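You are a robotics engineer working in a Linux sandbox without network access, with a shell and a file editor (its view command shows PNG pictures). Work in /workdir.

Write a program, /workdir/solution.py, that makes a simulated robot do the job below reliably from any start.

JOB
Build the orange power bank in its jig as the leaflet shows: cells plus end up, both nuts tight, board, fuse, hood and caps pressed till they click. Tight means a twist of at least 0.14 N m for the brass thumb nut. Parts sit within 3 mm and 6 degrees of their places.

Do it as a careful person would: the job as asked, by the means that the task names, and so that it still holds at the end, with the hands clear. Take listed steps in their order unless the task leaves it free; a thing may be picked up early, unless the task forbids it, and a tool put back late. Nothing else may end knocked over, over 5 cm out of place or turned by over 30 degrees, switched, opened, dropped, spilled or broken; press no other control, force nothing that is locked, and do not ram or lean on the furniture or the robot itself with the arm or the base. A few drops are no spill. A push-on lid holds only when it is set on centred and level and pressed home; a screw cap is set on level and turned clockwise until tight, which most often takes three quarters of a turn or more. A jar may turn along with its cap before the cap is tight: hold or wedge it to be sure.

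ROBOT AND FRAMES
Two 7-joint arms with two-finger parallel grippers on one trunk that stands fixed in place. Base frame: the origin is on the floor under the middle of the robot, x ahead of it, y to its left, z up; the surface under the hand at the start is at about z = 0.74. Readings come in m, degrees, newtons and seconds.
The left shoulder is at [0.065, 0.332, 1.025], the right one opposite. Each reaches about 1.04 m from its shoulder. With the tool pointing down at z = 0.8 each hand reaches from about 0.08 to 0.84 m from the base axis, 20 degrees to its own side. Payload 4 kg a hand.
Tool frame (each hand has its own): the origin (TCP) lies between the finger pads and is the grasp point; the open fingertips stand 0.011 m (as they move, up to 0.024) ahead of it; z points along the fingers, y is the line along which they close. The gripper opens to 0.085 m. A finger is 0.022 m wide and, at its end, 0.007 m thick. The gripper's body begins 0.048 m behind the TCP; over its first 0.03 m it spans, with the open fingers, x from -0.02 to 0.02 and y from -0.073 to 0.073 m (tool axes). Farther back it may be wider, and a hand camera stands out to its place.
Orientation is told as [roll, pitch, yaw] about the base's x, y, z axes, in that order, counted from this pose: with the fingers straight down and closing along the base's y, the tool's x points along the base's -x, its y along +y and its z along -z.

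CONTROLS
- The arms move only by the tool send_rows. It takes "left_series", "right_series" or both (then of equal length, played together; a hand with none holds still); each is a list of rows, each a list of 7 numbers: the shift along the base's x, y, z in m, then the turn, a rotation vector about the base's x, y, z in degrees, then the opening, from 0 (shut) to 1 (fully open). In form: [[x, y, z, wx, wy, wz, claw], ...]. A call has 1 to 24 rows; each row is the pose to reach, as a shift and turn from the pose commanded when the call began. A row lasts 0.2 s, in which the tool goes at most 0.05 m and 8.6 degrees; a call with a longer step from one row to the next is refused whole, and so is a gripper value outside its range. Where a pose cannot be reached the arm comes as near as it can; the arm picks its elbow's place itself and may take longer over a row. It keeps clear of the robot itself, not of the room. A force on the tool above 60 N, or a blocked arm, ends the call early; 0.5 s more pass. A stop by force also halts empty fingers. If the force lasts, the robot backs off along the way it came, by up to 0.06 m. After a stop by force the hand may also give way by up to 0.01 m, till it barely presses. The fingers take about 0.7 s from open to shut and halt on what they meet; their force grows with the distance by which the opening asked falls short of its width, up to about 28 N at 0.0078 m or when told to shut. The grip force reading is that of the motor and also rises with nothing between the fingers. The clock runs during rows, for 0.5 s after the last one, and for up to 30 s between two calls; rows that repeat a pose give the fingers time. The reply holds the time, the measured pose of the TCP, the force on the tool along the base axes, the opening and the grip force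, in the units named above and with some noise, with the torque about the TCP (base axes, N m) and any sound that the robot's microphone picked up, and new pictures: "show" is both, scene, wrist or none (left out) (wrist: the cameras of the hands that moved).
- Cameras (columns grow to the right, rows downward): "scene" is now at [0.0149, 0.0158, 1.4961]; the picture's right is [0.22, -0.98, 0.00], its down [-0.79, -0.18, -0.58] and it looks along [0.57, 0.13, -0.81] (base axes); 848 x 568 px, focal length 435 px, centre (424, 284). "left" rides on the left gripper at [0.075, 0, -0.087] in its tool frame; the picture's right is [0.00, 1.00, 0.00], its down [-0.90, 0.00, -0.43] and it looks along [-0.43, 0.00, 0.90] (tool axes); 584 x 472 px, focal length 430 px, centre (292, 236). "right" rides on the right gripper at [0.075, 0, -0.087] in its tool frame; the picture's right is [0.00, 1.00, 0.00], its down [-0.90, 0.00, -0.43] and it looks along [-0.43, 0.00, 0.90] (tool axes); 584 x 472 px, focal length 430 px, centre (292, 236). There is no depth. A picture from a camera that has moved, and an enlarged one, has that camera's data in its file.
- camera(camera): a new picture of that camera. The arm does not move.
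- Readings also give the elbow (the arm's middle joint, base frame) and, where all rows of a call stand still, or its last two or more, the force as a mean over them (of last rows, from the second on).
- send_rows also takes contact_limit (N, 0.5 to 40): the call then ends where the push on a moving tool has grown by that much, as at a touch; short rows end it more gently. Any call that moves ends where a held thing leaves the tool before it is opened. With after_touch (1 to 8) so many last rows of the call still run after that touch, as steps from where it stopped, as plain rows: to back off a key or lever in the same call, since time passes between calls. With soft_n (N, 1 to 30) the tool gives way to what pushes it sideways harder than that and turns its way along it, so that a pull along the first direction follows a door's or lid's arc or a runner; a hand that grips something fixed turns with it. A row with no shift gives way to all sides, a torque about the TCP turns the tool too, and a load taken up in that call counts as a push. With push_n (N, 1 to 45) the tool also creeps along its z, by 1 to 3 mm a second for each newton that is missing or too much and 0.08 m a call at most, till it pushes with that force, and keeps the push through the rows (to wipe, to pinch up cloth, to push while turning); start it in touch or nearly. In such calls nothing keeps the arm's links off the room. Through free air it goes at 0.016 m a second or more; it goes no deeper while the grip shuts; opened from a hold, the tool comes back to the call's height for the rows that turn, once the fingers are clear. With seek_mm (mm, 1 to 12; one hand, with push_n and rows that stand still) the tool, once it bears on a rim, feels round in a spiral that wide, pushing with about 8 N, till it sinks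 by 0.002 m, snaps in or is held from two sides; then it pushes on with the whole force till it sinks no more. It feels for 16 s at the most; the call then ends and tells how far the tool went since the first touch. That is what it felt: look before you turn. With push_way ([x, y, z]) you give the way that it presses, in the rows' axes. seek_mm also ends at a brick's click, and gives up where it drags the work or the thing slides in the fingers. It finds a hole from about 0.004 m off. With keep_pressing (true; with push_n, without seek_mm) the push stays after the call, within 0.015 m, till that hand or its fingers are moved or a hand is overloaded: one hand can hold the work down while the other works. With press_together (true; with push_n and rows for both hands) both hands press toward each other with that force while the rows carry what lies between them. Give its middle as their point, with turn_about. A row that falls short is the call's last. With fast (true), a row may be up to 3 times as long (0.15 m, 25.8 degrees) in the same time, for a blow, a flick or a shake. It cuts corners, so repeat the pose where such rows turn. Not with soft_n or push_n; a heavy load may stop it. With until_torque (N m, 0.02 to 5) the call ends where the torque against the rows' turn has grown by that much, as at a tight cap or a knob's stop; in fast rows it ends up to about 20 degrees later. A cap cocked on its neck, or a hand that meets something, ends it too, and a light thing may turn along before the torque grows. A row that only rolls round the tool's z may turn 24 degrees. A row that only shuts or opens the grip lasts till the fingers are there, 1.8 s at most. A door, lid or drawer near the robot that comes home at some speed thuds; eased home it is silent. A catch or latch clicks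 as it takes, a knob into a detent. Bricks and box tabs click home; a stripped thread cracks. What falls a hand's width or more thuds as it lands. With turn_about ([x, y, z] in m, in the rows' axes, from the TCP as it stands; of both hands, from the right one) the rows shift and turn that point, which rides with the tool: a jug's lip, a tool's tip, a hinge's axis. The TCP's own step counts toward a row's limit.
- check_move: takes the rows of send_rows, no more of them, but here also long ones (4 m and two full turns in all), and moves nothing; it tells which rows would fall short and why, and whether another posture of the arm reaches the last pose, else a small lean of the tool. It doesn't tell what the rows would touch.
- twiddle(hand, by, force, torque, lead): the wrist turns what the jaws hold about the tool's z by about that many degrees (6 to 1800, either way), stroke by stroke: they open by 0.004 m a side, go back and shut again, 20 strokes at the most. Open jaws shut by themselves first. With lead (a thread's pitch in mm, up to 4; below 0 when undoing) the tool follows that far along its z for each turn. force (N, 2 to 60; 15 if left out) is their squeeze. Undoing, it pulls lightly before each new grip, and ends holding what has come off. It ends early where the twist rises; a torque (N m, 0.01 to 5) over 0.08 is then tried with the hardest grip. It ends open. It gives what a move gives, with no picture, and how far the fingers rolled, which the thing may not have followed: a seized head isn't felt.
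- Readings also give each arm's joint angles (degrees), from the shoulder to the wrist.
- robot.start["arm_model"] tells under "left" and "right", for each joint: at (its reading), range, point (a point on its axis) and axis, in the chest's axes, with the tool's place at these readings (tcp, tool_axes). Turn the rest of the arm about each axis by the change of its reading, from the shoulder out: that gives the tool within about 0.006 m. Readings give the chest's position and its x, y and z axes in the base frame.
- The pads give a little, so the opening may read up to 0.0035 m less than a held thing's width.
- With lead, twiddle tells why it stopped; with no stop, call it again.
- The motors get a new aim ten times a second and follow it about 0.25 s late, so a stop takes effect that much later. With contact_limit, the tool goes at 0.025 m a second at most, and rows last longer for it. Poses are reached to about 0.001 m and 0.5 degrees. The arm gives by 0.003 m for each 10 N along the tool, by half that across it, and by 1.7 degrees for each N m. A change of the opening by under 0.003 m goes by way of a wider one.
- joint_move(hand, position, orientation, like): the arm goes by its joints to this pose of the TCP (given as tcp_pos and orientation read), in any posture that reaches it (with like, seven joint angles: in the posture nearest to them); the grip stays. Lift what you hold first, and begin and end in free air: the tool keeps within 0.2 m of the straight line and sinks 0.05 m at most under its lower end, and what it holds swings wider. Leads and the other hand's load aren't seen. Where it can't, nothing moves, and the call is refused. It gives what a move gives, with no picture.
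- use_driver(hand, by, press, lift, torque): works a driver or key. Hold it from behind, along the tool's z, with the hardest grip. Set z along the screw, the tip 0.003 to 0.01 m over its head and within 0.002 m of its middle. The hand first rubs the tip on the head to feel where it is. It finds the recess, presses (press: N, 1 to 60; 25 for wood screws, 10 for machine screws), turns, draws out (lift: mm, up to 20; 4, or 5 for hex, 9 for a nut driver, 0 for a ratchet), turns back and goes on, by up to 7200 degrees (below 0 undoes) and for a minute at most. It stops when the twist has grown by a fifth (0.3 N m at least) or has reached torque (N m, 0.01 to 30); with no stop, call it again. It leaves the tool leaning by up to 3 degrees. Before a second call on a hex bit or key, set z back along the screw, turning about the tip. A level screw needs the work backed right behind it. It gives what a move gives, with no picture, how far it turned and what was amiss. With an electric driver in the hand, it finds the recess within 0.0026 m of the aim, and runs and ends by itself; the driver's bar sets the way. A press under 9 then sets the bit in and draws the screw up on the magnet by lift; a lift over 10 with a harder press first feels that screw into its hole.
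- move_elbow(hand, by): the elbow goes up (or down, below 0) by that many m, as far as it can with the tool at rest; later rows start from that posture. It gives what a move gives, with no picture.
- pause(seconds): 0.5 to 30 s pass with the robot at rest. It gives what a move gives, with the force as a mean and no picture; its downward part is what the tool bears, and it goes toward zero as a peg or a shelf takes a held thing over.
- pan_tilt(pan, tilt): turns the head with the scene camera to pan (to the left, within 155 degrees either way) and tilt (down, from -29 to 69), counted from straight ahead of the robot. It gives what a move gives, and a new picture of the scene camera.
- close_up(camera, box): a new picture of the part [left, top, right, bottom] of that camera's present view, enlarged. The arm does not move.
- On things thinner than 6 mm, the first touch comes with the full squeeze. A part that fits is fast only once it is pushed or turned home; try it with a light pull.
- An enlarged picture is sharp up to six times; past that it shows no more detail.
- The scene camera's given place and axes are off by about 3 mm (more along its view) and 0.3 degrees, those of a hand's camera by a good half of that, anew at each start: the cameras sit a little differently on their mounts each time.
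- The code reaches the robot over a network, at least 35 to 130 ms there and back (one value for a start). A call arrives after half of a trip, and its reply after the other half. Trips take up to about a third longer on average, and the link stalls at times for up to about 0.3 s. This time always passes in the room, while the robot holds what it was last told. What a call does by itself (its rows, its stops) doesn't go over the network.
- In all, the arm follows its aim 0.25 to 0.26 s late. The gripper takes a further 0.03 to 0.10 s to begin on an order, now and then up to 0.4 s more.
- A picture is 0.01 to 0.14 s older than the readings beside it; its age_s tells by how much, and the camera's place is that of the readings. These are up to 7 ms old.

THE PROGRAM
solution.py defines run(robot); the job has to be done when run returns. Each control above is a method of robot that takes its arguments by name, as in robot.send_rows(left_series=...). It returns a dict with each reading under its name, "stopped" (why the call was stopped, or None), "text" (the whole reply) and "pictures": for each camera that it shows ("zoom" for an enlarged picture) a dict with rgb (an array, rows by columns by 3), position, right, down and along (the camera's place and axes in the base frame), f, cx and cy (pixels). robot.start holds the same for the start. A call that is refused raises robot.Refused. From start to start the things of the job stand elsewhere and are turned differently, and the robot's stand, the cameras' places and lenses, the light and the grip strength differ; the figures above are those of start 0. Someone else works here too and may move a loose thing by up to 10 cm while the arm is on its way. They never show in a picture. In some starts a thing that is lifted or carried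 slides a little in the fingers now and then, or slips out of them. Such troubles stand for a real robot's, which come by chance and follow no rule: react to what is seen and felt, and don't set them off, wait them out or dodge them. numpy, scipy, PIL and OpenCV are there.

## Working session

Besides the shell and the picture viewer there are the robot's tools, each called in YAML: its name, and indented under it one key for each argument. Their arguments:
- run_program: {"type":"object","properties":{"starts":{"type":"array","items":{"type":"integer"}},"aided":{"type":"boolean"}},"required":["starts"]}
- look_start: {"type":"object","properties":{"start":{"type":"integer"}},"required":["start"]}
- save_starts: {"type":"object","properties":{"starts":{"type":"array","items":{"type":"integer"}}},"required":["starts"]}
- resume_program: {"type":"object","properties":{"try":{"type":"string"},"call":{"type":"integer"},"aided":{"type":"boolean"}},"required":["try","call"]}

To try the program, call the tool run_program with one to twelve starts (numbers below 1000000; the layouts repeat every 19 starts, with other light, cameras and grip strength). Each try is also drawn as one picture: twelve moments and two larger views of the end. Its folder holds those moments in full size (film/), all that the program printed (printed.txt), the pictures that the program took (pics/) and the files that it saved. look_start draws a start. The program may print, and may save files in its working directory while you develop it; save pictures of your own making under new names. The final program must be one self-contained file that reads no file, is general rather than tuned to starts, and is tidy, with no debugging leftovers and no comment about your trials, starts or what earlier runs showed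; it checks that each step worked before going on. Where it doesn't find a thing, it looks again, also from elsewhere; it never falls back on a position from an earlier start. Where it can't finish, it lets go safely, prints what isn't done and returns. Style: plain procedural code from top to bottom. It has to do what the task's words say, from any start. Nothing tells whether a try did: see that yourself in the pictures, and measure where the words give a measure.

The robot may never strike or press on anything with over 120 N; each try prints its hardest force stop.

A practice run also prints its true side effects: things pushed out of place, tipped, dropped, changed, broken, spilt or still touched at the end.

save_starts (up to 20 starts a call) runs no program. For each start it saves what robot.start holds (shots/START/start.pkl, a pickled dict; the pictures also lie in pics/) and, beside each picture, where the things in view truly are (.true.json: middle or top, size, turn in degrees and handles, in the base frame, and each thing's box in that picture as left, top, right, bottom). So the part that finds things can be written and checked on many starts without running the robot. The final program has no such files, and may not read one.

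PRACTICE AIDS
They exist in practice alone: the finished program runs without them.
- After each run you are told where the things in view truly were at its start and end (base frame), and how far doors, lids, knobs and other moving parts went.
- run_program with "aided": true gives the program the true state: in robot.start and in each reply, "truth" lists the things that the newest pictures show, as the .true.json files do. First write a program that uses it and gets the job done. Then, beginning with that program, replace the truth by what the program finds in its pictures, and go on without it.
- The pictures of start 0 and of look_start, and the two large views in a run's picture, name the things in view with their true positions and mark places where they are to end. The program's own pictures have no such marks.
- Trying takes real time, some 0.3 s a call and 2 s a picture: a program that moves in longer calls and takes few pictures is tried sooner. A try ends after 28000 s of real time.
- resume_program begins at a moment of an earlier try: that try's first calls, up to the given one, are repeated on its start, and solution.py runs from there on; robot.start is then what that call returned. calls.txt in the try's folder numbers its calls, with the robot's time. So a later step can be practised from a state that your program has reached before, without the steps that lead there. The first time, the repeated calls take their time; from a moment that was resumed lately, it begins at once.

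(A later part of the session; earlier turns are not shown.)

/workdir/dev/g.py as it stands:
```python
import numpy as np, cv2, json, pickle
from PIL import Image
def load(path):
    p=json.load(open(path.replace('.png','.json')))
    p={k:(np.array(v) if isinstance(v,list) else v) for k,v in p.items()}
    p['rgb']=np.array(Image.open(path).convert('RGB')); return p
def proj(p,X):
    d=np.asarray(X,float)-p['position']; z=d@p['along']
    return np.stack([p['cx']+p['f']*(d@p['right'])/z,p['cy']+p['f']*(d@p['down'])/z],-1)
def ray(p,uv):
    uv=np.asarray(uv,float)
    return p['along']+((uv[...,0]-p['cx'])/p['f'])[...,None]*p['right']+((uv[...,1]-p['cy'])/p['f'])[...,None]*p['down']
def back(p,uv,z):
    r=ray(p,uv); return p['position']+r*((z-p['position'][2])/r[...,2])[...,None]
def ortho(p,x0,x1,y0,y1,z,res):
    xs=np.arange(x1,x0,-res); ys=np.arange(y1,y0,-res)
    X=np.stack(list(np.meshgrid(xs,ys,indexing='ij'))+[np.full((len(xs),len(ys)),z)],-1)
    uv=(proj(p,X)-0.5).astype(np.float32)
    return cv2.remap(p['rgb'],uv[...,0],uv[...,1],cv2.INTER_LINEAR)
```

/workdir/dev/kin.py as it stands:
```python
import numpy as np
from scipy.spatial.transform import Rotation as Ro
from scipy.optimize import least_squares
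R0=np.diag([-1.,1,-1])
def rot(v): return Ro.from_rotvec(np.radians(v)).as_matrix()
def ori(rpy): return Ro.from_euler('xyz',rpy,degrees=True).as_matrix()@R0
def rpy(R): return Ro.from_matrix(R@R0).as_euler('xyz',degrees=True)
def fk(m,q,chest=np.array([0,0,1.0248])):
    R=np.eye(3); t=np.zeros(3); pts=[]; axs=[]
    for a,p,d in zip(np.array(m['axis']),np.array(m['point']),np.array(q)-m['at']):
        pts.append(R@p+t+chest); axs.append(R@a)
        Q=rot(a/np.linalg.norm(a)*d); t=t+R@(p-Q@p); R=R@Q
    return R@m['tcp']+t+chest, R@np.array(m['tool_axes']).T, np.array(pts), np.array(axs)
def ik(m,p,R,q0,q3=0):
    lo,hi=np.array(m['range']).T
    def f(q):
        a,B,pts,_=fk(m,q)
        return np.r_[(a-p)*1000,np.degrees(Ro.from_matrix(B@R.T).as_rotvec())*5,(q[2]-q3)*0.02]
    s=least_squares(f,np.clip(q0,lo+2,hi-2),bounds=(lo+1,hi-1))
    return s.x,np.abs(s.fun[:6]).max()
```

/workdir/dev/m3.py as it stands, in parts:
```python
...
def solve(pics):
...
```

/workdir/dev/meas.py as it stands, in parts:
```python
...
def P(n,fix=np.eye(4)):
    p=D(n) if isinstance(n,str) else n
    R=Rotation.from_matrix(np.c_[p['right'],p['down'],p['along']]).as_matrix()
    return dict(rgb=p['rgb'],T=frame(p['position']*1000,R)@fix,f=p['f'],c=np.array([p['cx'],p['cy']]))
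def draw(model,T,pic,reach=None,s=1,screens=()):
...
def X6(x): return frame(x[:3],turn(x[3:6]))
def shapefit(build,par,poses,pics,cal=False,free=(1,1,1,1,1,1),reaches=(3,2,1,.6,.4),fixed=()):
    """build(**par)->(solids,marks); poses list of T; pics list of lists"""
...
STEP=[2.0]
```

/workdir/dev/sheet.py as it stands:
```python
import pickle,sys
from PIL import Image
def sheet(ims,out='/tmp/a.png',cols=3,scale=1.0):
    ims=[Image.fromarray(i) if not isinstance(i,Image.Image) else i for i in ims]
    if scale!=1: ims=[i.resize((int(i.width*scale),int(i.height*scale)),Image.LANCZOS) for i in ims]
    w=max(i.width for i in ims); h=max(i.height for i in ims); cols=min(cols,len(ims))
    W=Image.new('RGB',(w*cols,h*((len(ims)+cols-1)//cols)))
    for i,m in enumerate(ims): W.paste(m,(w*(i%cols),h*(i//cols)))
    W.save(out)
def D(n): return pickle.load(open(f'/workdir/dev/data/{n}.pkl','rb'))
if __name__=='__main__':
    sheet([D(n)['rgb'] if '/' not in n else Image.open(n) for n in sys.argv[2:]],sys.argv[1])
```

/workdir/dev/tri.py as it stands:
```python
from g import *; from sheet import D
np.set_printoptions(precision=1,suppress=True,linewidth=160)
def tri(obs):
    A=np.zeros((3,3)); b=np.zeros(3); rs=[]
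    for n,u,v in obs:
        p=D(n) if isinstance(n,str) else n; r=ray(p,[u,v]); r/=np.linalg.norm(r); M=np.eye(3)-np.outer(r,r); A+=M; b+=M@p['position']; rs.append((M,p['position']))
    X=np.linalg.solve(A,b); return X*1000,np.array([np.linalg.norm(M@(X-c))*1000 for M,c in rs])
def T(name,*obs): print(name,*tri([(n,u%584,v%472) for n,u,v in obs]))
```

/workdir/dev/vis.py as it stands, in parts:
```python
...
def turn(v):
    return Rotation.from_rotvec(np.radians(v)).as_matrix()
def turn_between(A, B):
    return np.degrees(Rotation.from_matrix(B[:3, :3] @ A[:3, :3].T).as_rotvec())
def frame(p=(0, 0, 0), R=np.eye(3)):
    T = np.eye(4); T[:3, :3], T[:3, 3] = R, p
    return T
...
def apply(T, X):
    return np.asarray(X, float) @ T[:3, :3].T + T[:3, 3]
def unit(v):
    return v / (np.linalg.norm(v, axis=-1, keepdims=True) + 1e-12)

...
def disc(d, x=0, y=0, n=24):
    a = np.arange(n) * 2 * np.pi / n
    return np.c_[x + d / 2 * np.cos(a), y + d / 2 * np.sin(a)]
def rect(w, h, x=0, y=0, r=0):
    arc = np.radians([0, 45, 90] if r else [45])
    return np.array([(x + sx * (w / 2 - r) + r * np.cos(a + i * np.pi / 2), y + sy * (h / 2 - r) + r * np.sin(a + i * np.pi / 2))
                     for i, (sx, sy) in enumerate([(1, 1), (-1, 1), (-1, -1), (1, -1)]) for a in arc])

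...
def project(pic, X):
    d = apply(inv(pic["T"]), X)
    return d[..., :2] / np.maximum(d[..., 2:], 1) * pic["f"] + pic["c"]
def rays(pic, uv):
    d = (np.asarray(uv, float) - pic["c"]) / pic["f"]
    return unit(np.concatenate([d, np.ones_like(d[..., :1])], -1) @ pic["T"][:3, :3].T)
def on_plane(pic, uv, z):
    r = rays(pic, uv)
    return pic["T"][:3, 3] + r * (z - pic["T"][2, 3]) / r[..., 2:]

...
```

View /tmp/a.png

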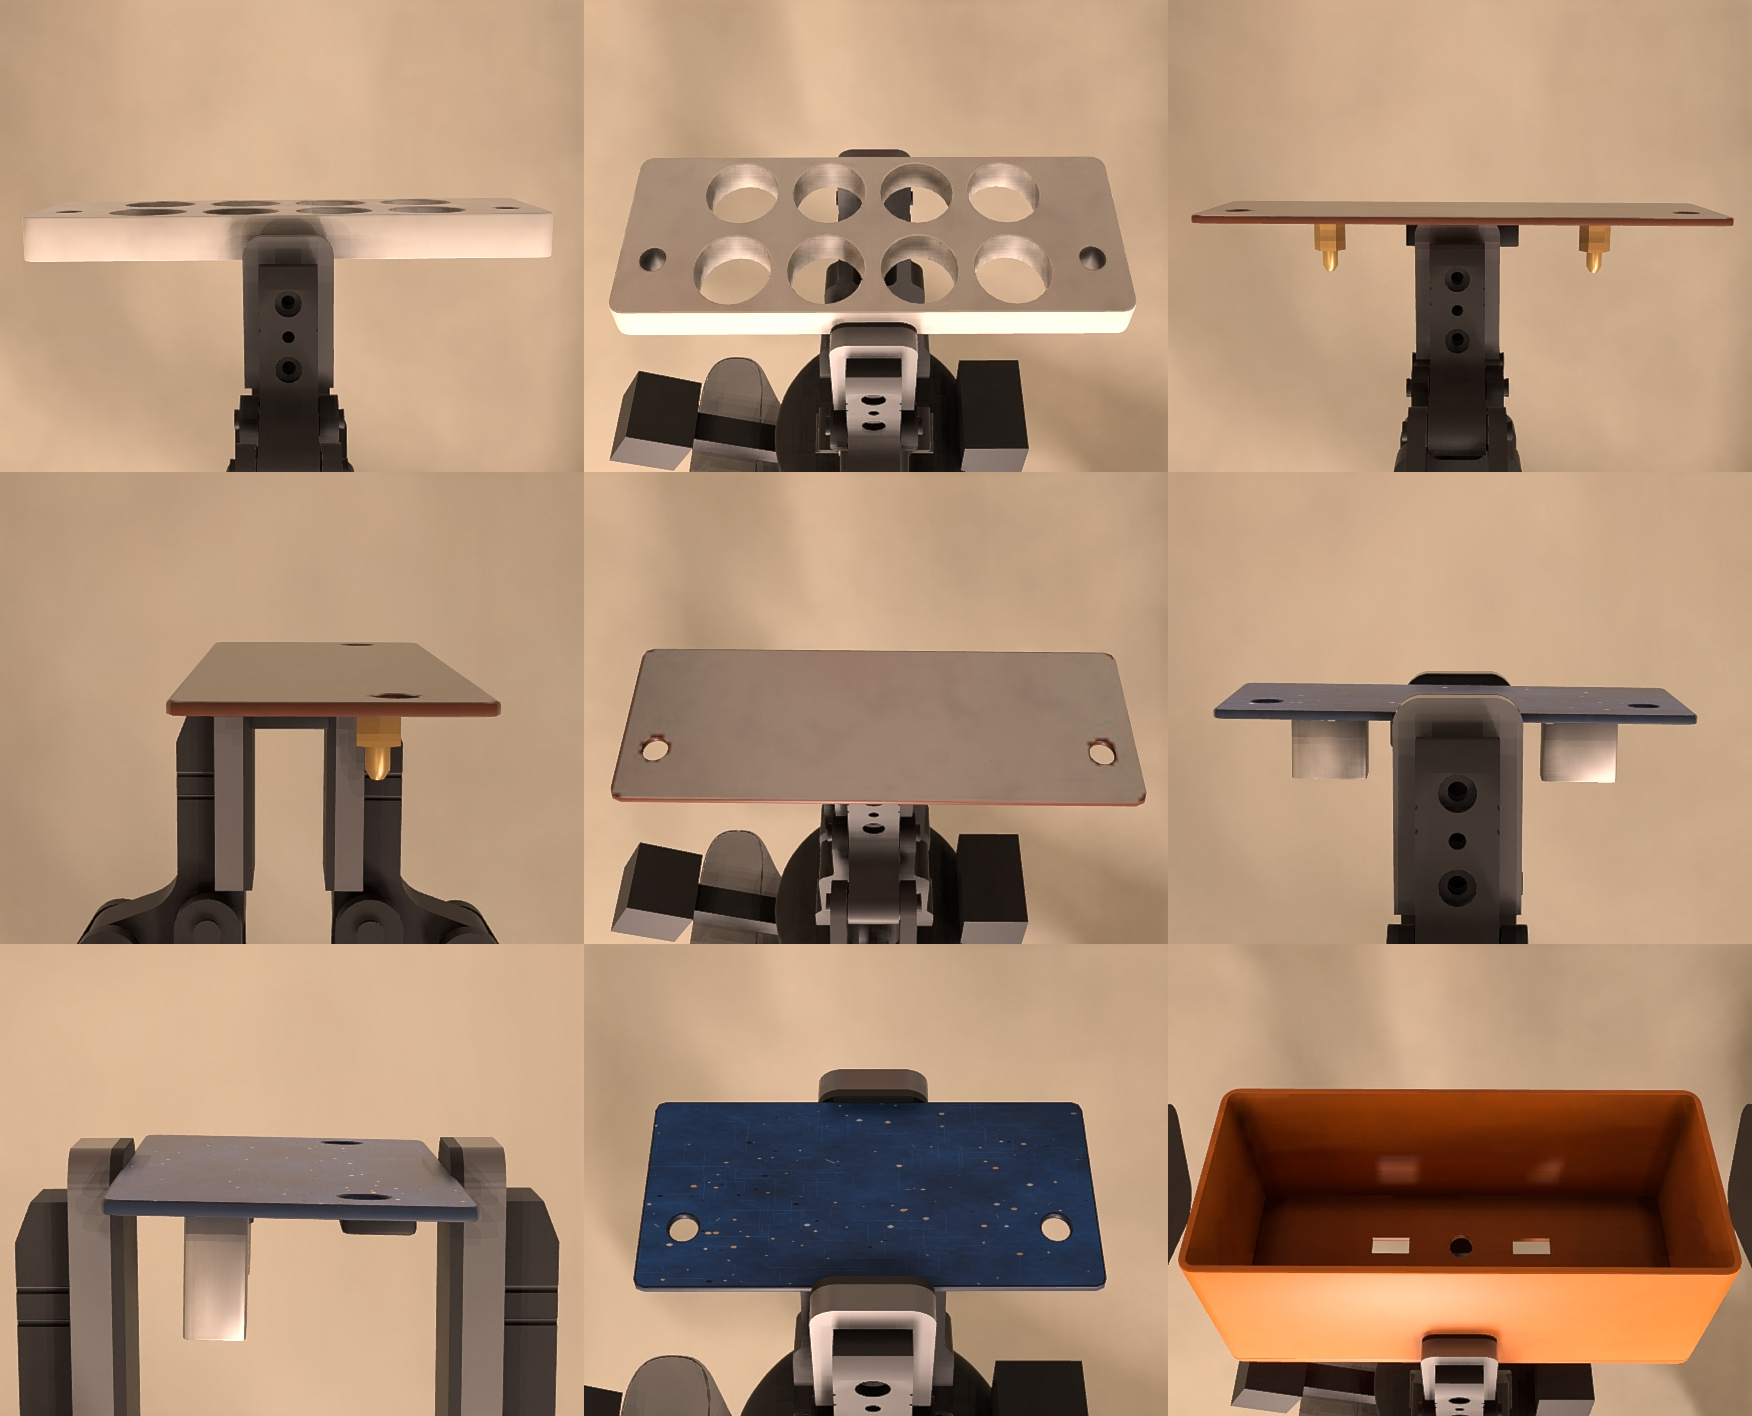

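View /tmp/b.png

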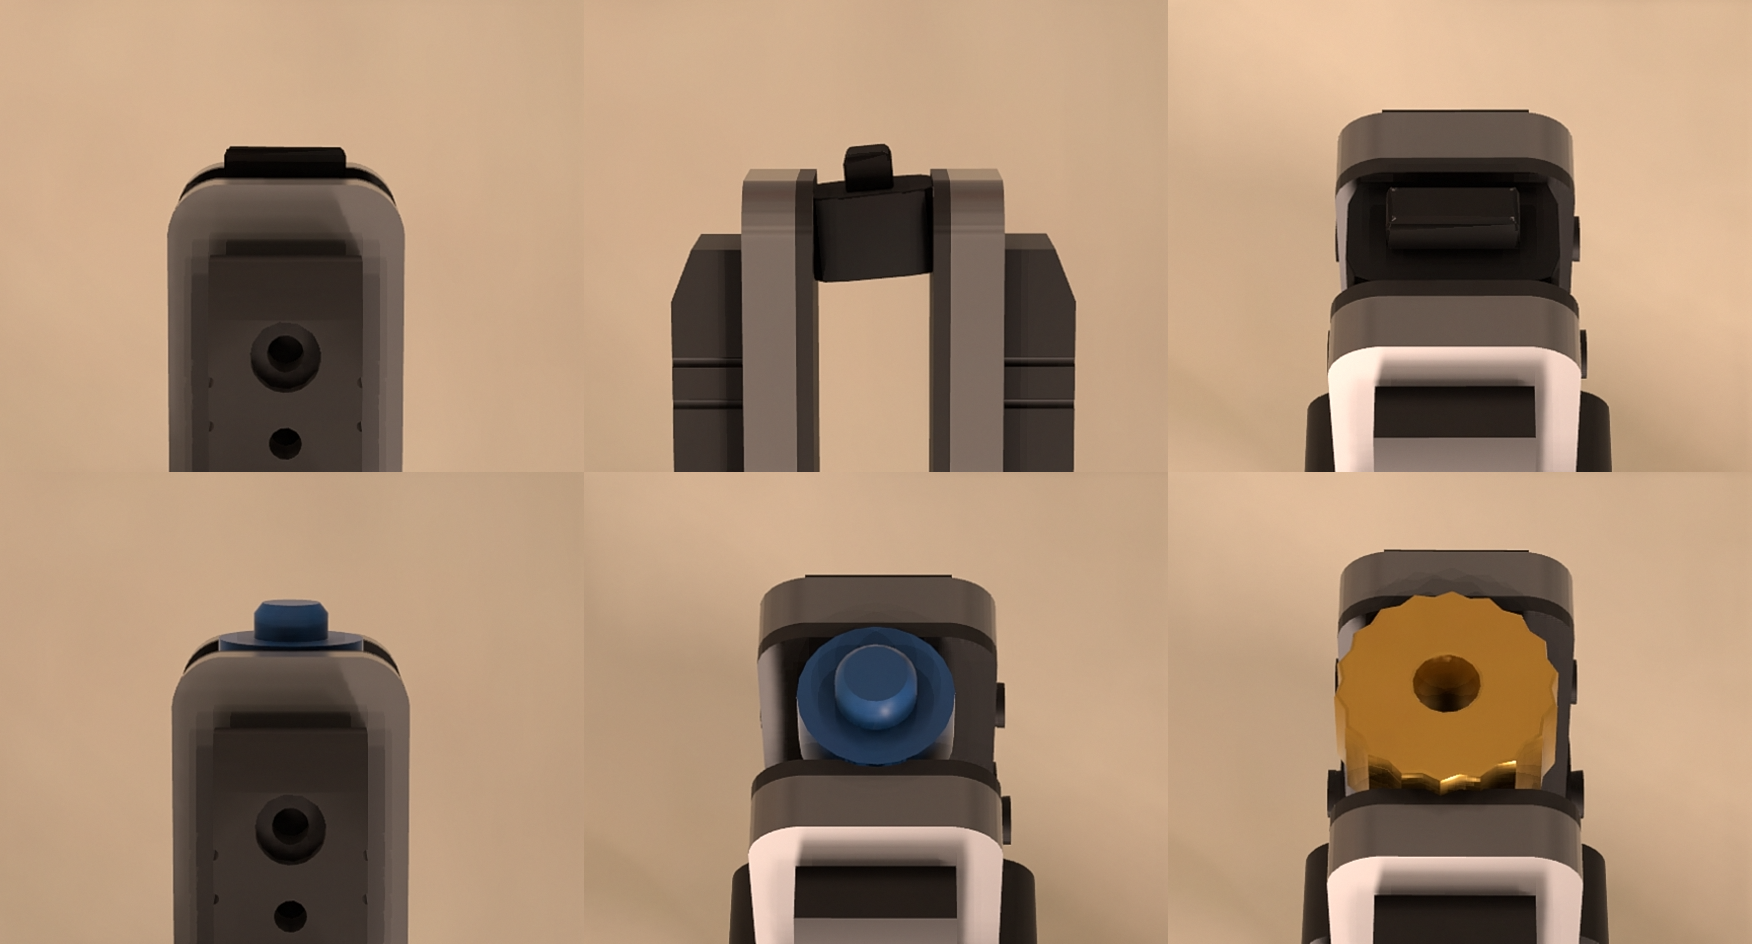

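```bash
cd /workdir/dev; cat > m4.py <<'EOF'
from meas import *
import sys
C=X6(np.array([-0.4,1.4,2.2,0,-0.15,0.3]))
L=lambda n:P(n,C)
def Z(x,y,z,yaw): return frame([x,y,z],turn([0,0,yaw]))
ims=[]
def go(build,par,T,names,step,fixed=(),**kw):
    STEP[0]=step; pics=[L(n) for n in names]
    m,(T,),_=shapefit(build,par,[T],[pics],fixed=fixed,**kw); ims.extend(draw(m,T,p,.4) for p in pics[:2])
def spacer(Ln,W,H,p,hd,sx,sy,sd):
    return [(rect(Ln,W,r=4),0,H,'light')],[(disc(hd,i*p,j*p),H,'light') for i in(-1.5,-.5,.5,1.5) for j in(-.5,.5)]+[(disc(sd,s*sx,sy),H,'light') for s in(-1,1)]
go(spacer,dict(Ln=132,W=48,H=10,p=24,hd=19.4,sx=57,sy=9,sd=6.4),Z(451,-19,740,-84),['spacer0','spacer1'],2)
def plate(Ln,W,H,sx,sy,sd,gx,gy,gd,gz,cl,cw,cy,cz):
    return [(rect(Ln,W,r=3),0,H,'red'),(rect(cl,cw,0,cy,r=1),H,cz,'dark')]+[(disc(gd,s*gx,gy,6),H,gz,None) for s in(-1,1)],[(disc(sd,s*sx,sy),H,'red') for s in(-1,1)]
go(plate,dict(Ln=132,W=46,H=1.6,sx=57,sy=9,sd=6.4,gx=34,gy=9,gd=8,gz=9,cl=30,cw=14,cy=-7,cz=9),Z(399,218,740,-175),['plate0','plate1'],2,fixed=('H','gx','gy','gd','gz'))
def board(Ln,W,H,gx,gy,gd,ux,uy,ul,uw,uz,fy,fl,fw,fz,sl,sw,by,bw,bz):
    return [(rect(Ln,W,r=2),0,H,'blue'),(rect(fl,fw,0,fy,r=1),H,fz,'dark'),(rect(bw,bw,0,by,r=1),H,bz,'dark')]+[(rect(ul,uw,s*ux,uy,r=1),H,uz,'light') for s in(-1,1)],[(disc(gd,s*gx,gy),H,'blue') for s in(-1,1)]+[(rect(sl,sw,0,fy),fz,'light')]
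go(board,dict(Ln=84,W=40,H=1.6,gx=34,gy=9,gd=5.5,ux=24,uy=-7,ul=15,uw=8,uz=17,fy=12,fl=23,fw=9,fz=7,sl=16,sw=3,by=-7,bw=8,bz=6),Z(564,338,749,-79),['board0','board1'],1.5,fixed=('H',))
def hood(Ln,W,H,ux,uy,ul,uw,bd):
    return [(rect(Ln,W,r=5),0,H,'orange')],[(rect(ul,uw,s*ux,uy),H,'light') for s in(-1,1)]+[(disc(bd,0,uy),H,'light')]
go(hood,dict(Ln=144,W=58,H=63,ux=24,uy=-7,ul=13,uw=6,bd=8.6),Z(682,-2,740,-86),['hood0','hood1'],1.5,fixed=('H',))
def bar(Ln,W,H,x0,x1,x2,x3,fl,fw,bd,ul,uw):
    return [(rect(Ln,W,r=3),0,H,'dark')],[(rect(fl,fw,x0),H,'light'),(disc(bd,x1),H,'light'),(rect(ul,uw,x2),H,'light'),(rect(ul,uw,x3),H,'light')]
go(bar,dict(Ln=160,W=26,H=12,x0=-64,x1=-22,x2=20,x3=64,fl=15,fw=2.4,bd=8,ul=13,uw=5.4),Z(588,-36,740,-90),['bar0','bar1'],1.5,fixed=('H',),reaches=(4,4,3,2,1,.6,.4))
def fuse(Ln,W,H,bx,bl,bz):
    return [(rect(Ln,W),0,H,'yellow')]+[(rect(bl,1.2,s*bx),-bz,0,None) for s in(-1,1)],[]
go(fuse,dict(Ln=19,W=5.5,H=11,bx=4.6,bl=5,bz=5),frame([476,-94.5,742.8],turn([0,0,-20])@turn([90,0,0])),['fuse0','fuse1'],.7,fixed=('bx','bl','bz'),reaches=(2,2,1,.6,.4))
sheet(ims[::2])
EOF
OMP_NUM_THREADS=1 python3 m4.py
```

```text
{'Ln': 132.43, 'W': 49.11, 'H': 59.61, 'p': 24.06, 'hd': 19.56, 'sx': 57.13, 'sy': 9.09, 'sd': 6.44} med 0.049
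 pose [452.39 -18.59 690.92] [  0.78   0.01 -83.79]
{'Ln': 131.47, 'W': 45.56, 'H': 1.6, 'sx': 56.8, 'sy': 9.05, 'sd': 6.36, 'gx': 34.0, 'gy': 9.0, 'gd': 8.0, 'gz': 9.0, 'cl': 30.04, 'cw': 15.04, 'cy': -6.42, 'cz': 11.01} med 0.029
 pose [399.62 218.22 740.56] [   1.3     0.04 -174.61]
{'Ln': 83.7, 'W': 39.69, 'H': 1.6, 'gx': 34.0, 'gy': 7.91, 'gd': 5.17, 'ux': 24.36, 'uy': -8.87, 'ul': 13.78, 'uw': 6.57, 'uz': 16.03, 'fy': 10.87, 'fl': 23.04, 'fw': 9.06, 'fz': 6.25, 'sl': 15.75, 'sw': 3.0, 'by': -8.1, 'bw': 8.28, 'bz': 5.66} med 0.057
 pose [564.63 338.56 749.2 ] [ -1.56  -0.45 -79.33]
{'Ln': 146.0, 'W': 58.76, 'H': 63.0, 'ux': 24.11, 'uy': -8.25, 'ul': 12.57, 'uw': 5.6, 'bd': 8.47} med 0.034
 pose [683.17  -1.85 736.19] [  0.34   0.01 -85.81]
{'Ln': 161.16, 'W': 21.65, 'H': 12.0, 'x0': -28.15, 'x1': -22.13, 'x2': 276.88, 'x3': 103.45, 'fl': 17.21, 'fw': 13.7, 'bd': 14.97, 'ul': 11.02, 'uw': 12.4} med 0.002
 pose [587.69 -34.62 738.68] [ -2.13   0.39 -89.97]
{'Ln': 18.46, 'W': 4.94, 'H': 10.94, 'bx': 4.6, 'bl': 5.0, 'bz': 5.0} med 0.019
 pose [478.11 -94.16 743.43] [ 89.59  -1.16 -19.86]
```

View /tmp/a.png

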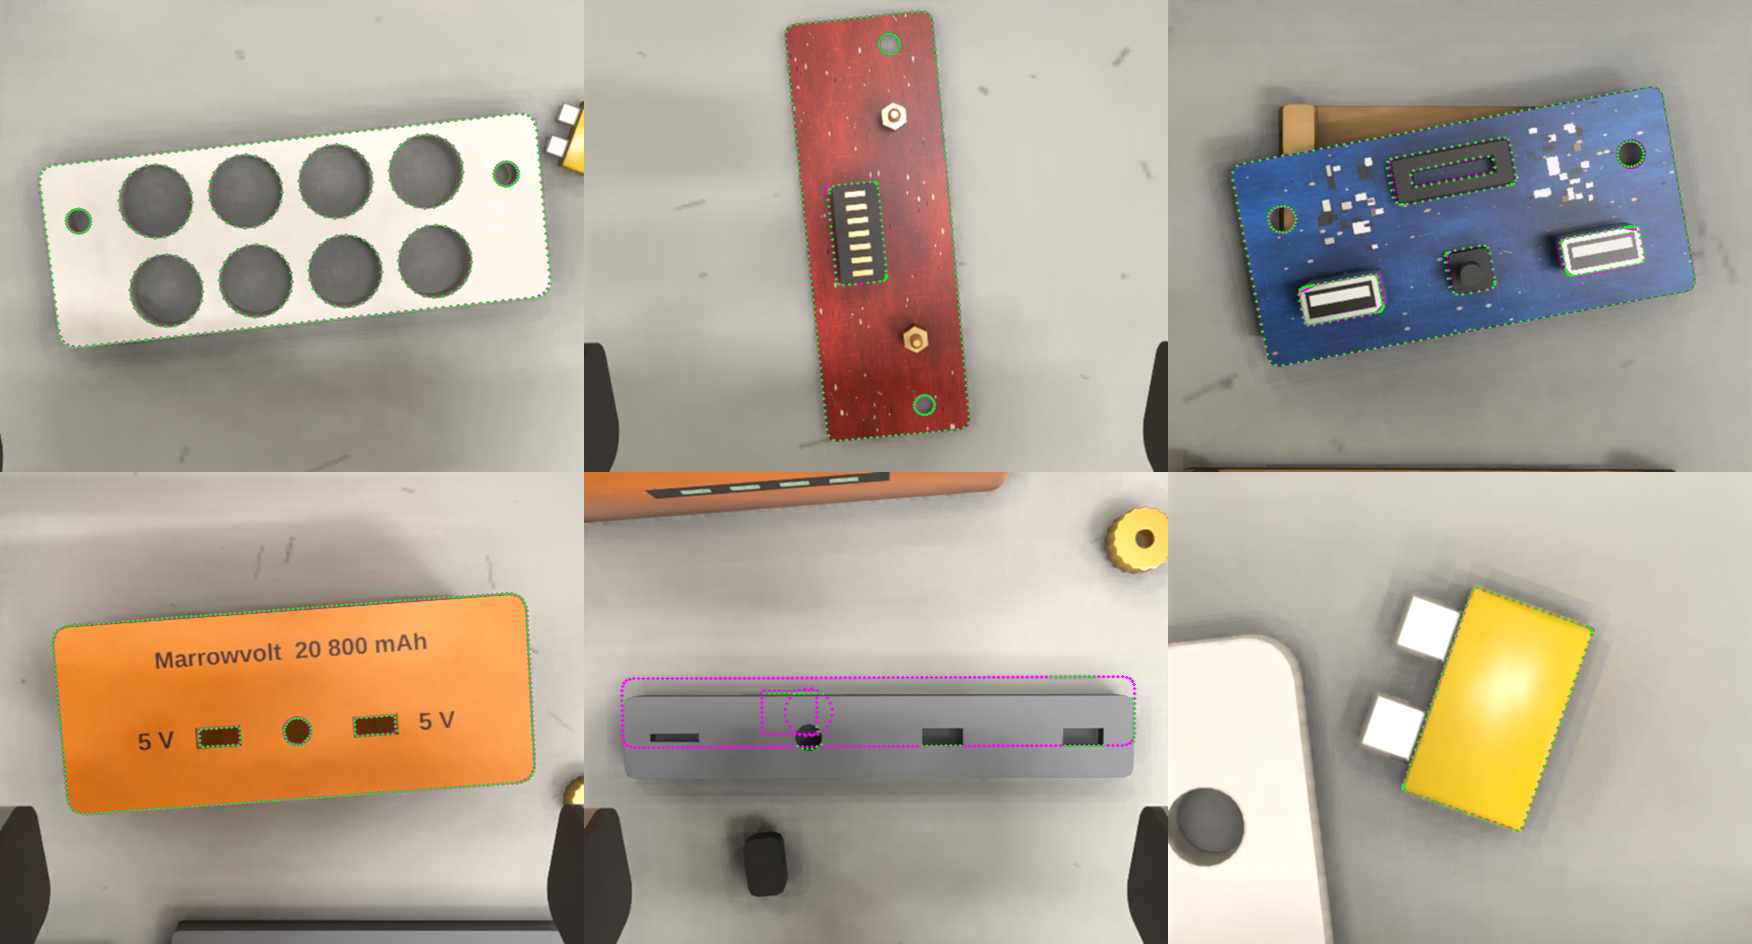

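```bash
cd /workdir/dev; cat > m5.py <<'EOF'
from meas import *
np.set_printoptions(precision=1)
def side(n,y,pts):
    pic=P(n); e=pic['T'][:3,3]; o=[]
    for u,v in pts:
        r=rays(pic,[u%584,v%472]); X=e+r*(y-e[1])/r[1]; o.append(X[[0,2]])
    o=np.array(o); print(n,' '.join(str(tuple(np.round(x-o[0],1).tolist())) for x in o[1:]),' first',o[0])
side('spacer_s0',200-24.5,[(24,217),(24,261),(552,213),(552,257)])
side('plate_s0',200-16,[(1192,216),(1192,222.5),(1733,219)])
side('plate_s0',200+15,[(1329,219),(1329,250),(1329,272),(1315,240),(1345,240),(1322,258),(1337,258),(1595,273)])
side('plate_s1',200-66,[(167,703),(167,715),(500,703)])
side('plate_s1',200-34,[(378,703),(378,748),(378,780),(356,735),(400,735),(366,760),(390,760)])
side('plate_s1',200-15,[(280,700),(280,728),(254,728),(324,728)])
side('board_s0',200-20,[(1214,709),(1214,718),(1697,714)])
side('board_s0',200-12,[(1292,714),(1292,778),(1368,778),(1540,781),(1616,781)])
side('board_s1',200-42,[(103,1202),(103,1215),(478,1207)])
side('board_s1',200-31,[(184,1205),(184,1339),(246,1339)])
side('board_s1',200-11,[(345,1190),(345,1233),(416,1233)])
side('black_s0',200-2.3,[(225,149),(346,149),(225,168)])
side('black_s1',200-6,[(845,149),(891,146),(846,191),(893,189)])
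side('black_s1',200-9.5,[(813,197),(932,188),(815,282),(933,272)])
side('blue_s0',200,[(255,612),(328,612),(262,602),(291,602),(291,641),(219,641),(363,641)])
C=X6(np.array([-0.4,1.4,2.2,0,-0.15,0.3]))
L=lambda n:P(n,C)
def top(n,z,pts):
    o=on_plane(L(n),[(u%584,v%472) for u,v in pts],z); print(n,[tuple(np.round(x[:2],1).tolist()) for x in o])
import tri as t
def T3(name,*obs):
    A=np.zeros((3,3)); b=np.zeros(3)
    for n,u,v in obs:
        p=L(n); r=rays(p,[u%584,v%472]); M=np.eye(3)-np.outer(r,r); A+=M; b+=M@p['T'][:3,3]
    print(name,np.linalg.solve(A,b))
T3('barhole',('bar0',1392,265),('bar1',301,779)); T3('barslot',('bar0',1258,265),('bar1',261,876))
top('bar0',750,[(1209,265),(1718,265),(1460,224),(1460,305),(1234,262),(1283,270),(1379,265),(1406,265),(1506,256),(1547,274),(1646,256),(1688,274)])
top('hood0',803,[(196,256),(240,253.5),(197,277),(283,259),(312,259)])
top('black0',752,[(1438,240),(1574,220),(1451,380),(1588,360),(1500,184),(1520,410)])
top('blue1',751,[(799,700),(962,700),(811,700),(950,700)])
top('nut1',750,[(1353,697),(1586,697),(1432,697),(1508,697),(1439,697),(1502,697)])
top('fuse0',743.3,[(292,139),(246,125),(230,171),(276,187),(256,238),(210,223),(195,270),(240,286)])
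top('rack0',762,[(692,700),(1067,700),(880,611),(880,793),(706,755),(756,755)])
T3('rackhole',('rack0',731,755),('rack1',1459,816))
T3('rackcorner',('rack0',1065,612),('rack1',1445,465))
top('rack0',808,[(790,646),(846,646),(796,646),(838,646),(804,646),(831,646)])
T3('stud L',('jig0',309,103),('jig2',697,273),('jig3',1452,425),('jig6',1452,874))
T3('stud R',('jig0',307,449),('jig2',1096,273),('jig3',1445,65),('jig6',1445,680))
T3('postR',('jig3',1446,50),('jig6',1447,610),('jig2',1074,238))
T3('contact',('jig5',920,655),('jig3',1510,157))
top('jig5',750,[(860,656),(920,656),(847,656),(873,656),(860,716)])
T3('b button',('board0',303,273),('board1',922,254)); T3('b usbL',('board0',173,299),('board1',900,368)); T3('b slot',('board0',285,171),('board1',821,219)); T3('b holeL',('board0',114,218),('board1',813,361))
T3('p peg1',('plate0',1479,114),('plate1',187,665)); T3('p hole1',('plate0',1473,43),('plate1',117,625)); T3('p conn',('plate0',1443,233),('plate1',289,724))
EOF
OMP_NUM_THREADS=1 python3 m5.py
```

```text
spacer_s0 (0.6, 11.0) (-130.6, -0.7) (-131.1, 10.2)  first [466.2 922.5]
plate_s0 (0.1, 1.7) (-138.5, 0.3)  first [468.5 922.9]
plate_s0 (0.2, 9.0) (0.3, 15.5) (4.2, 6.1) (-4.5, 6.1) (2.3, 11.4) (-2.1, 11.3) (-77.4, 15.5)  first [437.8 926.4]
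plate_s1 (0.0, 1.6) (-45.2, -0.2)  first [417.1 922. ]
plate_s1 (-0.1, 7.2) (-0.2, 12.4) (3.4, 5.1) (-3.6, 5.1) (1.8, 9.1) (-2.1, 9.1)  first [386.5 925.3]
plate_s1 (-0.0, 4.8) (4.5, 4.9) (-7.6, 4.8)  first [402.2 926.8]
board_s0 (0.1, 1.6) (-83.7, 0.8)  first [442.7 927.3]
board_s0 (0.3, 11.6) (-13.5, 11.6) (-44.6, 12.1) (-58.4, 12.1)  first [430.2 929.1]
board_s1 (0.0, 1.4) (-39.5, 0.5)  first [419.9 927.1]
board_s1 (0.1, 15.1) (-6.8, 15.1)  first [411.9 928.7]
board_s1 (-0.0, 5.2) (-8.6, 5.2)  first [393.6 929.3]
black_s0 (-11.7, -0.0) (0.0, 1.8)  first [406.2 920.6]
black_s1 (-4.4, -0.3) (-0.1, 4.0) (-4.6, 3.8)  first [402.8 919.8]
black_s1 (-11.2, -0.9) (-0.2, 8.1) (-11.3, 7.1)  first [405.8 924.1]
blue_s0 (-7.1, 0.0) (-0.7, -1.0) (-3.5, -1.0) (-3.5, 2.8) (3.5, 2.8) (-10.5, 2.8)  first [404.  920.1]
barhole [580.3 -12.3 750.6]
barslot [580.4  30.  750.7]
bar0 [(580.5, 45.7), (579.9, -115.3), (593.2, -33.8), (567.5, -33.7), (581.4, 37.7), (578.8, 22.3), (580.3, -8.1), (580.3, -16.7), (583.0, -48.3), (577.3, -61.3), (582.9, -92.5), (577.1, -105.9)]
hood0 [(675.9, 28.4), (676.7, 15.0), (669.5, 28.1), (675.0, 1.9), (675.0, -7.0)]
black0 [(544.1, 8.1), (545.7, -3.4), (532.1, 7.1), (533.8, -4.6), (548.8, 2.8), (529.5, 1.2)]
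blue1 [(661.2, 142.7), (648.1, 138.0), (660.2, 142.4), (649.1, 138.4)]
nut1 [(748.0, 128.6), (729.3, 122.0), (741.6, 126.4), (735.6, 124.2), (741.1, 126.2), (736.0, 124.4)]
fuse0 [(484.7, -96.1), (486.0, -92.2), (482.0, -90.7), (480.6, -94.7), (476.1, -93.0), (477.5, -89.0), (473.4, -87.6), (471.9, -91.5)]
rack0 [(667.0, 405.7), (666.2, 254.8), (702.1, 329.8), (628.7, 330.2), (644.6, 400.6), (644.5, 380.3)]
rackhole [644.5 390.9 760.4]
rackcorner [682.4 303.5 923.2]
rack0 [(686.4, 359.2), (686.3, 341.0), (686.4, 357.3), (686.3, 343.6), (686.4, 354.7), (686.4, 345.9)]
stud L [549.6 212.4 822.6]
stud R [549.4  97.8 821.2]
postR [549.6  97.9 798.5]
contact [528.7 143.  757.4]
jig5 [(553.0, 143.1), (529.1, 143.2), (558.1, 143.1), (547.8, 143.2), (553.1, 167.0)]
b button [556.8 337.1 763.7]
b usbL [552.2 360.7 764.7]
b slot [575.4 340.5 755.3]
b holeL [566.2 373.4 750.4]
p peg1 [434.1 213.3 756.5]
p hole1 [457.6 214.8 741. ]
p conn [399.2 224.2 750.2]
```

```bash
cd /workdir; cat > dev/b2.py <<'EOF'
import sys,pickle; sys.path.insert(0,'/workdir/dev')
from vis import *
import kin
np.set_printoptions(precision=1,suppress=True,linewidth=200)
S={}; DOWN=np.diag([-1.,1,-1])
def note(r):
    if 'left_tcp_pos' in r: S['r']=r
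    extra=[l for l in r['text'].split('\n') if not l.startswith(('time_s','left_','right_','chest','head pan')) and 'joints allow' not in l]
    if extra: print('  >',' | '.join(extra)[:420])
    return r
def tcp(h): return frame(np.array(S['r'][h+'_tcp_pos'])*1000,kin.ori(S['r'][h+'_orientation']))
def init(robot,g=None):
    S['robot']=robot; S['r']=robot.start; S['grip']={h:S['r'][h+'_opening']*1000 if S['r'][h+'_grasp_force']<10 else 0 for h in('left','right')}; S['aim']={h:tcp(h) for h in('left','right')}
def call(h,rows,**kw):
    return note(S['robot'].send_rows(**{h+'_series':[[float(v) for v in x] for x in rows]},**kw))
def go(h,T=None,grip=None,hold=0,step=45,**kw):
    A=S['aim'][h]; T=A if T is None else T
    d=T[:3,3]-A[:3,3]; w=turn_between(A,T)
    if grip is not None: S['grip'][h]=grip
    n=int(max(1,np.ceil(np.linalg.norm(d)/step),np.ceil(np.linalg.norm(w)/8.4))); k=int(np.ceil(n/(24-hold))); n=int(np.ceil(n/k))
    for j in range(k):
        rows=[[*(d*i/n/k/1000),*(w*i/n/k),min(1,S['grip'][h]/85)] for i in range(1,n+1)]; rows+=[rows[-1]]*hold
        r=call(h,rows,**kw)
        if r['stopped']: break
    S['aim'][h]=T.copy()
    if r['stopped'] or 'push_n' in kw:
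        if 'on the row' in r['text']: S['aim'][h][:3,3]=A[:3,3]+unit(d)*(unit(d)@(tcp(h)[:3,3]-A[:3,3]))
        else: S['aim'][h]=tcp(h)
    return r
def jmove(h,T):
    q,e=kin.ik(S['robot'].start['arm_model'][h] if 'arm_model' in S['robot'].start else pickle.load(open('/workdir/shots/0/start.pkl','rb'))['arm_model'][h],T[:3,3]/1000,T[:3,:3],[0,30,0,90,0,60,0])
    r=note(S['robot'].joint_move(hand=h,position=(T[:3,3]/1000).tolist(),orientation=kin.rpy(T[:3,:3]).tolist(),like=q.tolist())); S['aim'][h]=T.copy(); return r
def Z(x,y,z,yaw=90,lean=(0,0,0)): return frame([x,y,z],turn(lean)@turn([0,0,yaw])@DOWN)
def up(T,dz): T=T.copy(); T[2,3]+=dz; return T
def tip(w): return -33+np.sqrt(57.5**2-(w/2-5.5)**2)
def st(h='left',n=''):
    r=S['r']; print(n,f"t={r['time_s']} p={tcp(h)[:3,3]} e={tcp(h)[:3,3]-S['aim'][h][:3,3]} o={r[h+'_orientation']} F={r[h+'_force']} T={r[h+'_ft_torque']} op={r[h+'_opening']*1000:.1f} gf={r[h+'_grasp_force']}")
MOUNT=frame([75,0,-87],np.array([[0,1,0],[-.9026,0,-.4305],[-.4305,0,.9026]]).T)
def snap(h,X,size,name=None):
    pic=dict(T=tcp(h)@MOUNT,f=430.,c=np.array([292,236.])); u,v=project(pic,X); a=np.clip(430*size/2/np.linalg.norm(X-pic['T'][:3,3]),48,292); b=a*472/584
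    u=np.clip(u,a,584-a); v=np.clip(v,b,472-b)
    r=S['robot'].close_up(camera=h,box=[float(u-a),float(v-b),float(u+a),float(v+b)]); z=dict(r['pictures']['zoom']); z['tcp']=tcp(h); z['op']=S['r'][h+'_opening']*1000
    if name: pickle.dump(z,open(f'/workdir/dev/data/{name}.pkl','wb'))
    return r
def truth(r,*names):
    for t in r.get('truth',[]):
        if any(n in t['name'] for n in names): print('   TRUE',t['name'],t['centre'],t['yaw'],t['tilt'],t['foot_top_z'])
def park():
    jmove('right',Z(270,-300,1050,90)); jmove('left',Z(400,250,1000,90))
JIG=frame([540.4,155.2,740],turn([0,0,-90.03]))
def J(x,y,z,yaw=90): return Z(*apply(JIG,[x,y,z]),yaw)
EOF
cat > solution.py <<'EOF'
import sys,os; sys.path.insert(0,'/workdir/dev')
from b2 import *
h='left'
def run(robot):
    init(robot); park()
    src=[(686.3,270.3),(686.3,310.3),(686.3,350.3),(686.3,390.3),(644.3,270.3),(644.3,310.3),(644.3,350.3),(630,439)]
    dst=[(i*24,j*24) for j in(.5,-.5) for i in(1.5,.5,-.5,-1.5)]
    for k,(s,d) in enumerate(zip(src,dst)):
        top=808 if k<7 else 805
        G=Z(*s,top-13,90,(15*(k==7),0,0))@frame([0,0,-24.3]); 
        go(h,up(G,75),grip=29); go(h,G); go(h,grip=0); st(h,f'grasp{k}')
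        go(h,up(G,80))
        if k in(0,7): snap(h,apply(tcp(h),[0,0,40]),90,f'cell_held{k}')
        P=frame(apply(JIG,[*d,48+52]),G[:3,:3])@frame([0,0,-24.3])
        go(h,up(P,45)); go(h,up(P,3)); st(h,'above')
        go(h,up(P,-24),contact_limit=6); st(h,'in')
        go(h,grip=26); go(h,up(P,45))
        if k in (0,7): truth(snap(h,apply(JIG,[0,0,70]),160,f'cells{k}'),'cell')
    G=Z(452,-18.8,743+tip(49),-83.8)
    jmove(h,up(G,110)); go(h,G,grip=62); go(h,grip=0); st(h,'spacer'); go(h,up(G,110)); snap(h,apply(tcp(h),[0,0,20]),170,'spacer_h')
    P=J(0,0,84+3+tip(49),-90); go(h,up(P,15)); go(h,P); st(h,'above')
    go(h,up(P,-30),contact_limit=6); st(h,'in'); go(h,grip=60); go(h,up(P,60)); truth(snap(h,apply(JIG,[0,0,70]),160,'spacer_in'),'spacer')
    G=frame([399.6,218.2,740],turn([0,0,-174.7]))@frame([0,-7,2.4+24.4],turn([0,0,0])@DOWN)
    go(h,up(G,110)); go(h,G,grip=24); go(h,grip=0); st(h,'plate'); go(h,up(G,110)); snap(h,apply(tcp(h),[0,0,20]),170,'plate_h')
    P=J(0,-7,84+2.4+24.4,-90); go(h,up(P,15)); go(h,P); st(h,'above')
    go(h,up(P,-20),contact_limit=6); st(h,'in'); go(h,grip=24); go(h,up(P,60)); truth(snap(h,apply(JIG,[0,0,70]),160,'plate_in'),'plate')
    G=Z(738.6,125.3,742.5+24.3,90)
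    jmove(h,up(G,110)); go(h,G,grip=32); go(h,grip=0); st(h,'nut'); go(h,up(G,110)); snap(h,apply(tcp(h),[0,0,20]),50,'nut_h')
    P=J(-57,9,85+2.5+24.3,90); go(h,up(P,15)); go(h,P); st(h,'above')
    go(h,up(P,-12),contact_limit=4); st(h,'on'); truth(snap(h,apply(tcp(h),[0,0,20]),80,'nut_on'),'nut')
EOF
```

```text
(no output)
```

run_program:
  starts: [0]
  aided: true

```text
start 0: the program ran to its end; ended at 164 s after 109 calls; force stops 0; side effects: bank nut1 is still touched; picture: runs/009_start0/film.png
truly, at the start (base frame, m): teal cell middle [0.686, 0.39, 0.775], turned -130.0 degrees; teal cell middle [0.686, 0.35, 0.775], turned -93.0 degrees; teal cell middle [0.686, 0.31, 0.775], turned -56.0 degrees; teal cell middle [0.686, 0.27, 0.775], turned -19.0 degrees; teal cell middle [0.63, 0.439, 0.772], turned 158.0 degrees; teal cell middle [0.644, 0.35, 0.775], turned 55.0 degrees; teal cell middle [0.644, 0.31, 0.775], turned 92.0 degrees; teal cell middle [0.644, 0.27, 0.775], turned 129.0 degrees; white cell spacer middle [0.451, -0.019, 0.746], turned -84.0 degrees; red contact plate middle [0.399, 0.218, 0.748], turned -175.0 degrees; brass thumb nut middle [0.738, 0.125, 0.745], turned 82.0 degrees; brass thumb nut middle [0.642, -0.118, 0.745], turned -170.0 degrees; blue control board middle [0.564, 0.338, 0.757], turned -79.0 degrees; yellow fuse middle [0.477, -0.097, 0.743], turned -20.0 degrees; orange hood middle [0.682, -0.002, 0.771], turned -86.0 degrees; blue button cap middle [0.654, 0.14, 0.746], turned -62.0 degrees
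truly, at the end (base frame, m): teal cell middle [0.552, 0.192, 0.78], turned -125.0 degrees; teal cell middle [0.552, 0.168, 0.78], turned -96.0 degrees; teal cell middle [0.552, 0.143, 0.78], turned -55.0 degrees; teal cell middle [0.552, 0.119, 0.78], turned -12.0 degrees; teal cell middle [0.528, 0.191, 0.78], turned 158.0 degrees; teal cell middle [0.528, 0.168, 0.78], turned 59.0 degrees; teal cell middle [0.452, 0.063, 0.749], turned 110.0 degrees; teal cell middle [0.528, 0.12, 0.78], turned 122.0 degrees; white cell spacer middle [0.462, 0.162, 0.753], turned -79.0 degrees; red contact plate middle [0.44, 0.154, 0.746], turned -78.0 degrees; brass thumb nut middle [0.549, 0.212, 0.825], turned 81.0 degrees; brass thumb nut middle [0.642, -0.118, 0.745], turned -170.0 degrees; blue control board middle [0.564, 0.338, 0.757], turned -79.0 degrees; yellow fuse middle [0.477, -0.097, 0.743], turned -20.0 degrees; orange hood middle [0.682, -0.002, 0.771], turned -86.0 degrees; blue button cap middle [0.654, 0.14, 0.746], turned -62.0 degrees
cell [0.552, 0.191, 0.78] -124.0 0 [0.748, 0.813]
   TRUE teal cell [0.552, 0.167, 0.78] -95.0 0 [0.748, 0.813]
   TRUE teal cell [0.551, 0.143, 0.78] -56.0 0 [0.748, 0.813]
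   TRUE teal cell [0.552, 0.119, 0.78] -15.0 0 [0.748, 0.813]
   TRUE teal cell [0.528, 0.191, 0.78] 159.0 0 [0.748, 0.813]
   TRUE teal cell [0.527, 0.167, 0.78] 56.0 0 [0.748, 0.813]
   TRUE teal cell [0.453, 0.063, 0.749] 110.0 90 [0.738, 0.76]
   TRUE teal cell [0.528, 0.119, 0.78] 122.0 0 [0.748, 0.813]
   TRUE white cell spacer [0.451, -0.02, 0.746] -83.0 0 [0.74, 0.751]
spacer t=123.5 p=[450.8 -16.6 764.3] e=[-1.2  2.2  0. ] o=[0.0, 0.1, -83.8] F=[0.2, 0.6, 0.1] T=[0.03, 0.0, 0.0] op=49.2 gf=27.4
above t=127.3 p=[542.3 153.9 849. ] e=[ 1.9 -1.3  0.7] o=[0.1, -0.1, -89.8] F=[0.9, 0.8, -0.5] T=[0.03, -0.01, -0.01] op=49.2 gf=27.2
  > stopped in row 1 (left hand): the force on the tool changed by as much as was asked; the commanded pose now lies on the row's line, as far along as the tool got
in t=128.5 p=[542.2 154.4 846.3] e=[ 1.8 -0.8 -0. ] o=[0.0, -0.1, -89.8] F=[0.3, -0.4, 1.4] T=[0.02, -0.01, 0.02] op=49.2 gf=27.6
   TRUE white cell spacer [0.528, 0.154, 0.82] -96.0 38 [0.8, 0.839]
plate t=135.9 p=[398.3 225.7 767.4] e=[-0.7  0.5  0.6] o=[0.0, -0.1, -174.7] F=[0.4, -0.1, 1.0] T=[0.01, 0.02, 0.0] op=13.9 gf=27.3
above t=140.9 p=[535.4 154.6 855.2] e=[ 2.  -0.6  4.4] o=[0.3, 0.4, -90.3] F=[-0.8, -1.4, 10.3] T=[0.21, -0.02, -0.01] op=14.3 gf=27.6
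  > stopped in row 1 (left hand): the force on the tool changed by as much as was asked; the commanded pose now lies on the row's line, as far along as the tool got
in t=142.0 p=[534.5 155.3 855.7] e=[1.1 0.1 0. ] o=[0.4, 0.3, -90.1] F=[0.6, -0.9, 1.0] T=[0.02, 0.0, 0.01] op=13.8 gf=27.9
   TRUE red contact plate [0.44, 0.154, 0.746] -78.0 163 [0.732, 0.76]
nut t=158.2 p=[740.  123.9 765.8] e=[ 1.4 -1.4 -1. ] o=[-0.1, -0.2, 90.2] F=[0.3, 0.7, 0.8] T=[0.02, 0.03, -0.04] op=19.6 gf=27.3
above t=162.4 p=[548.1 210.7 850.7] e=[-1.3 -1.5 -1.1] o=[0.0, -0.2, 90.2] F=[0.7, -1.0, -0.1] T=[0.02, 0.0, -0.01] op=19.6 gf=27.7
  > stopped in row 1 (left hand): the force on the tool changed by as much as was asked; the commanded pose now lies on the row's line, as far along as the tool got
on t=163.7 p=[549.  210.6 845.4] e=[-0.4 -1.6 -0. ] o=[0.0, -0.2, 90.2] F=[-0.1, -0.4, 0.5] T=[-0.04, 0.02, 0.01] op=19.6 gf=27.7
   TRUE brass thumb nut [0.549, 0.212, 0.825] 81.0 0 [0.82, 0.83]
   TRUE brass thumb nut [0.642, -0.118, 0.745] -170.0 0 [0.74, 0.75]
```

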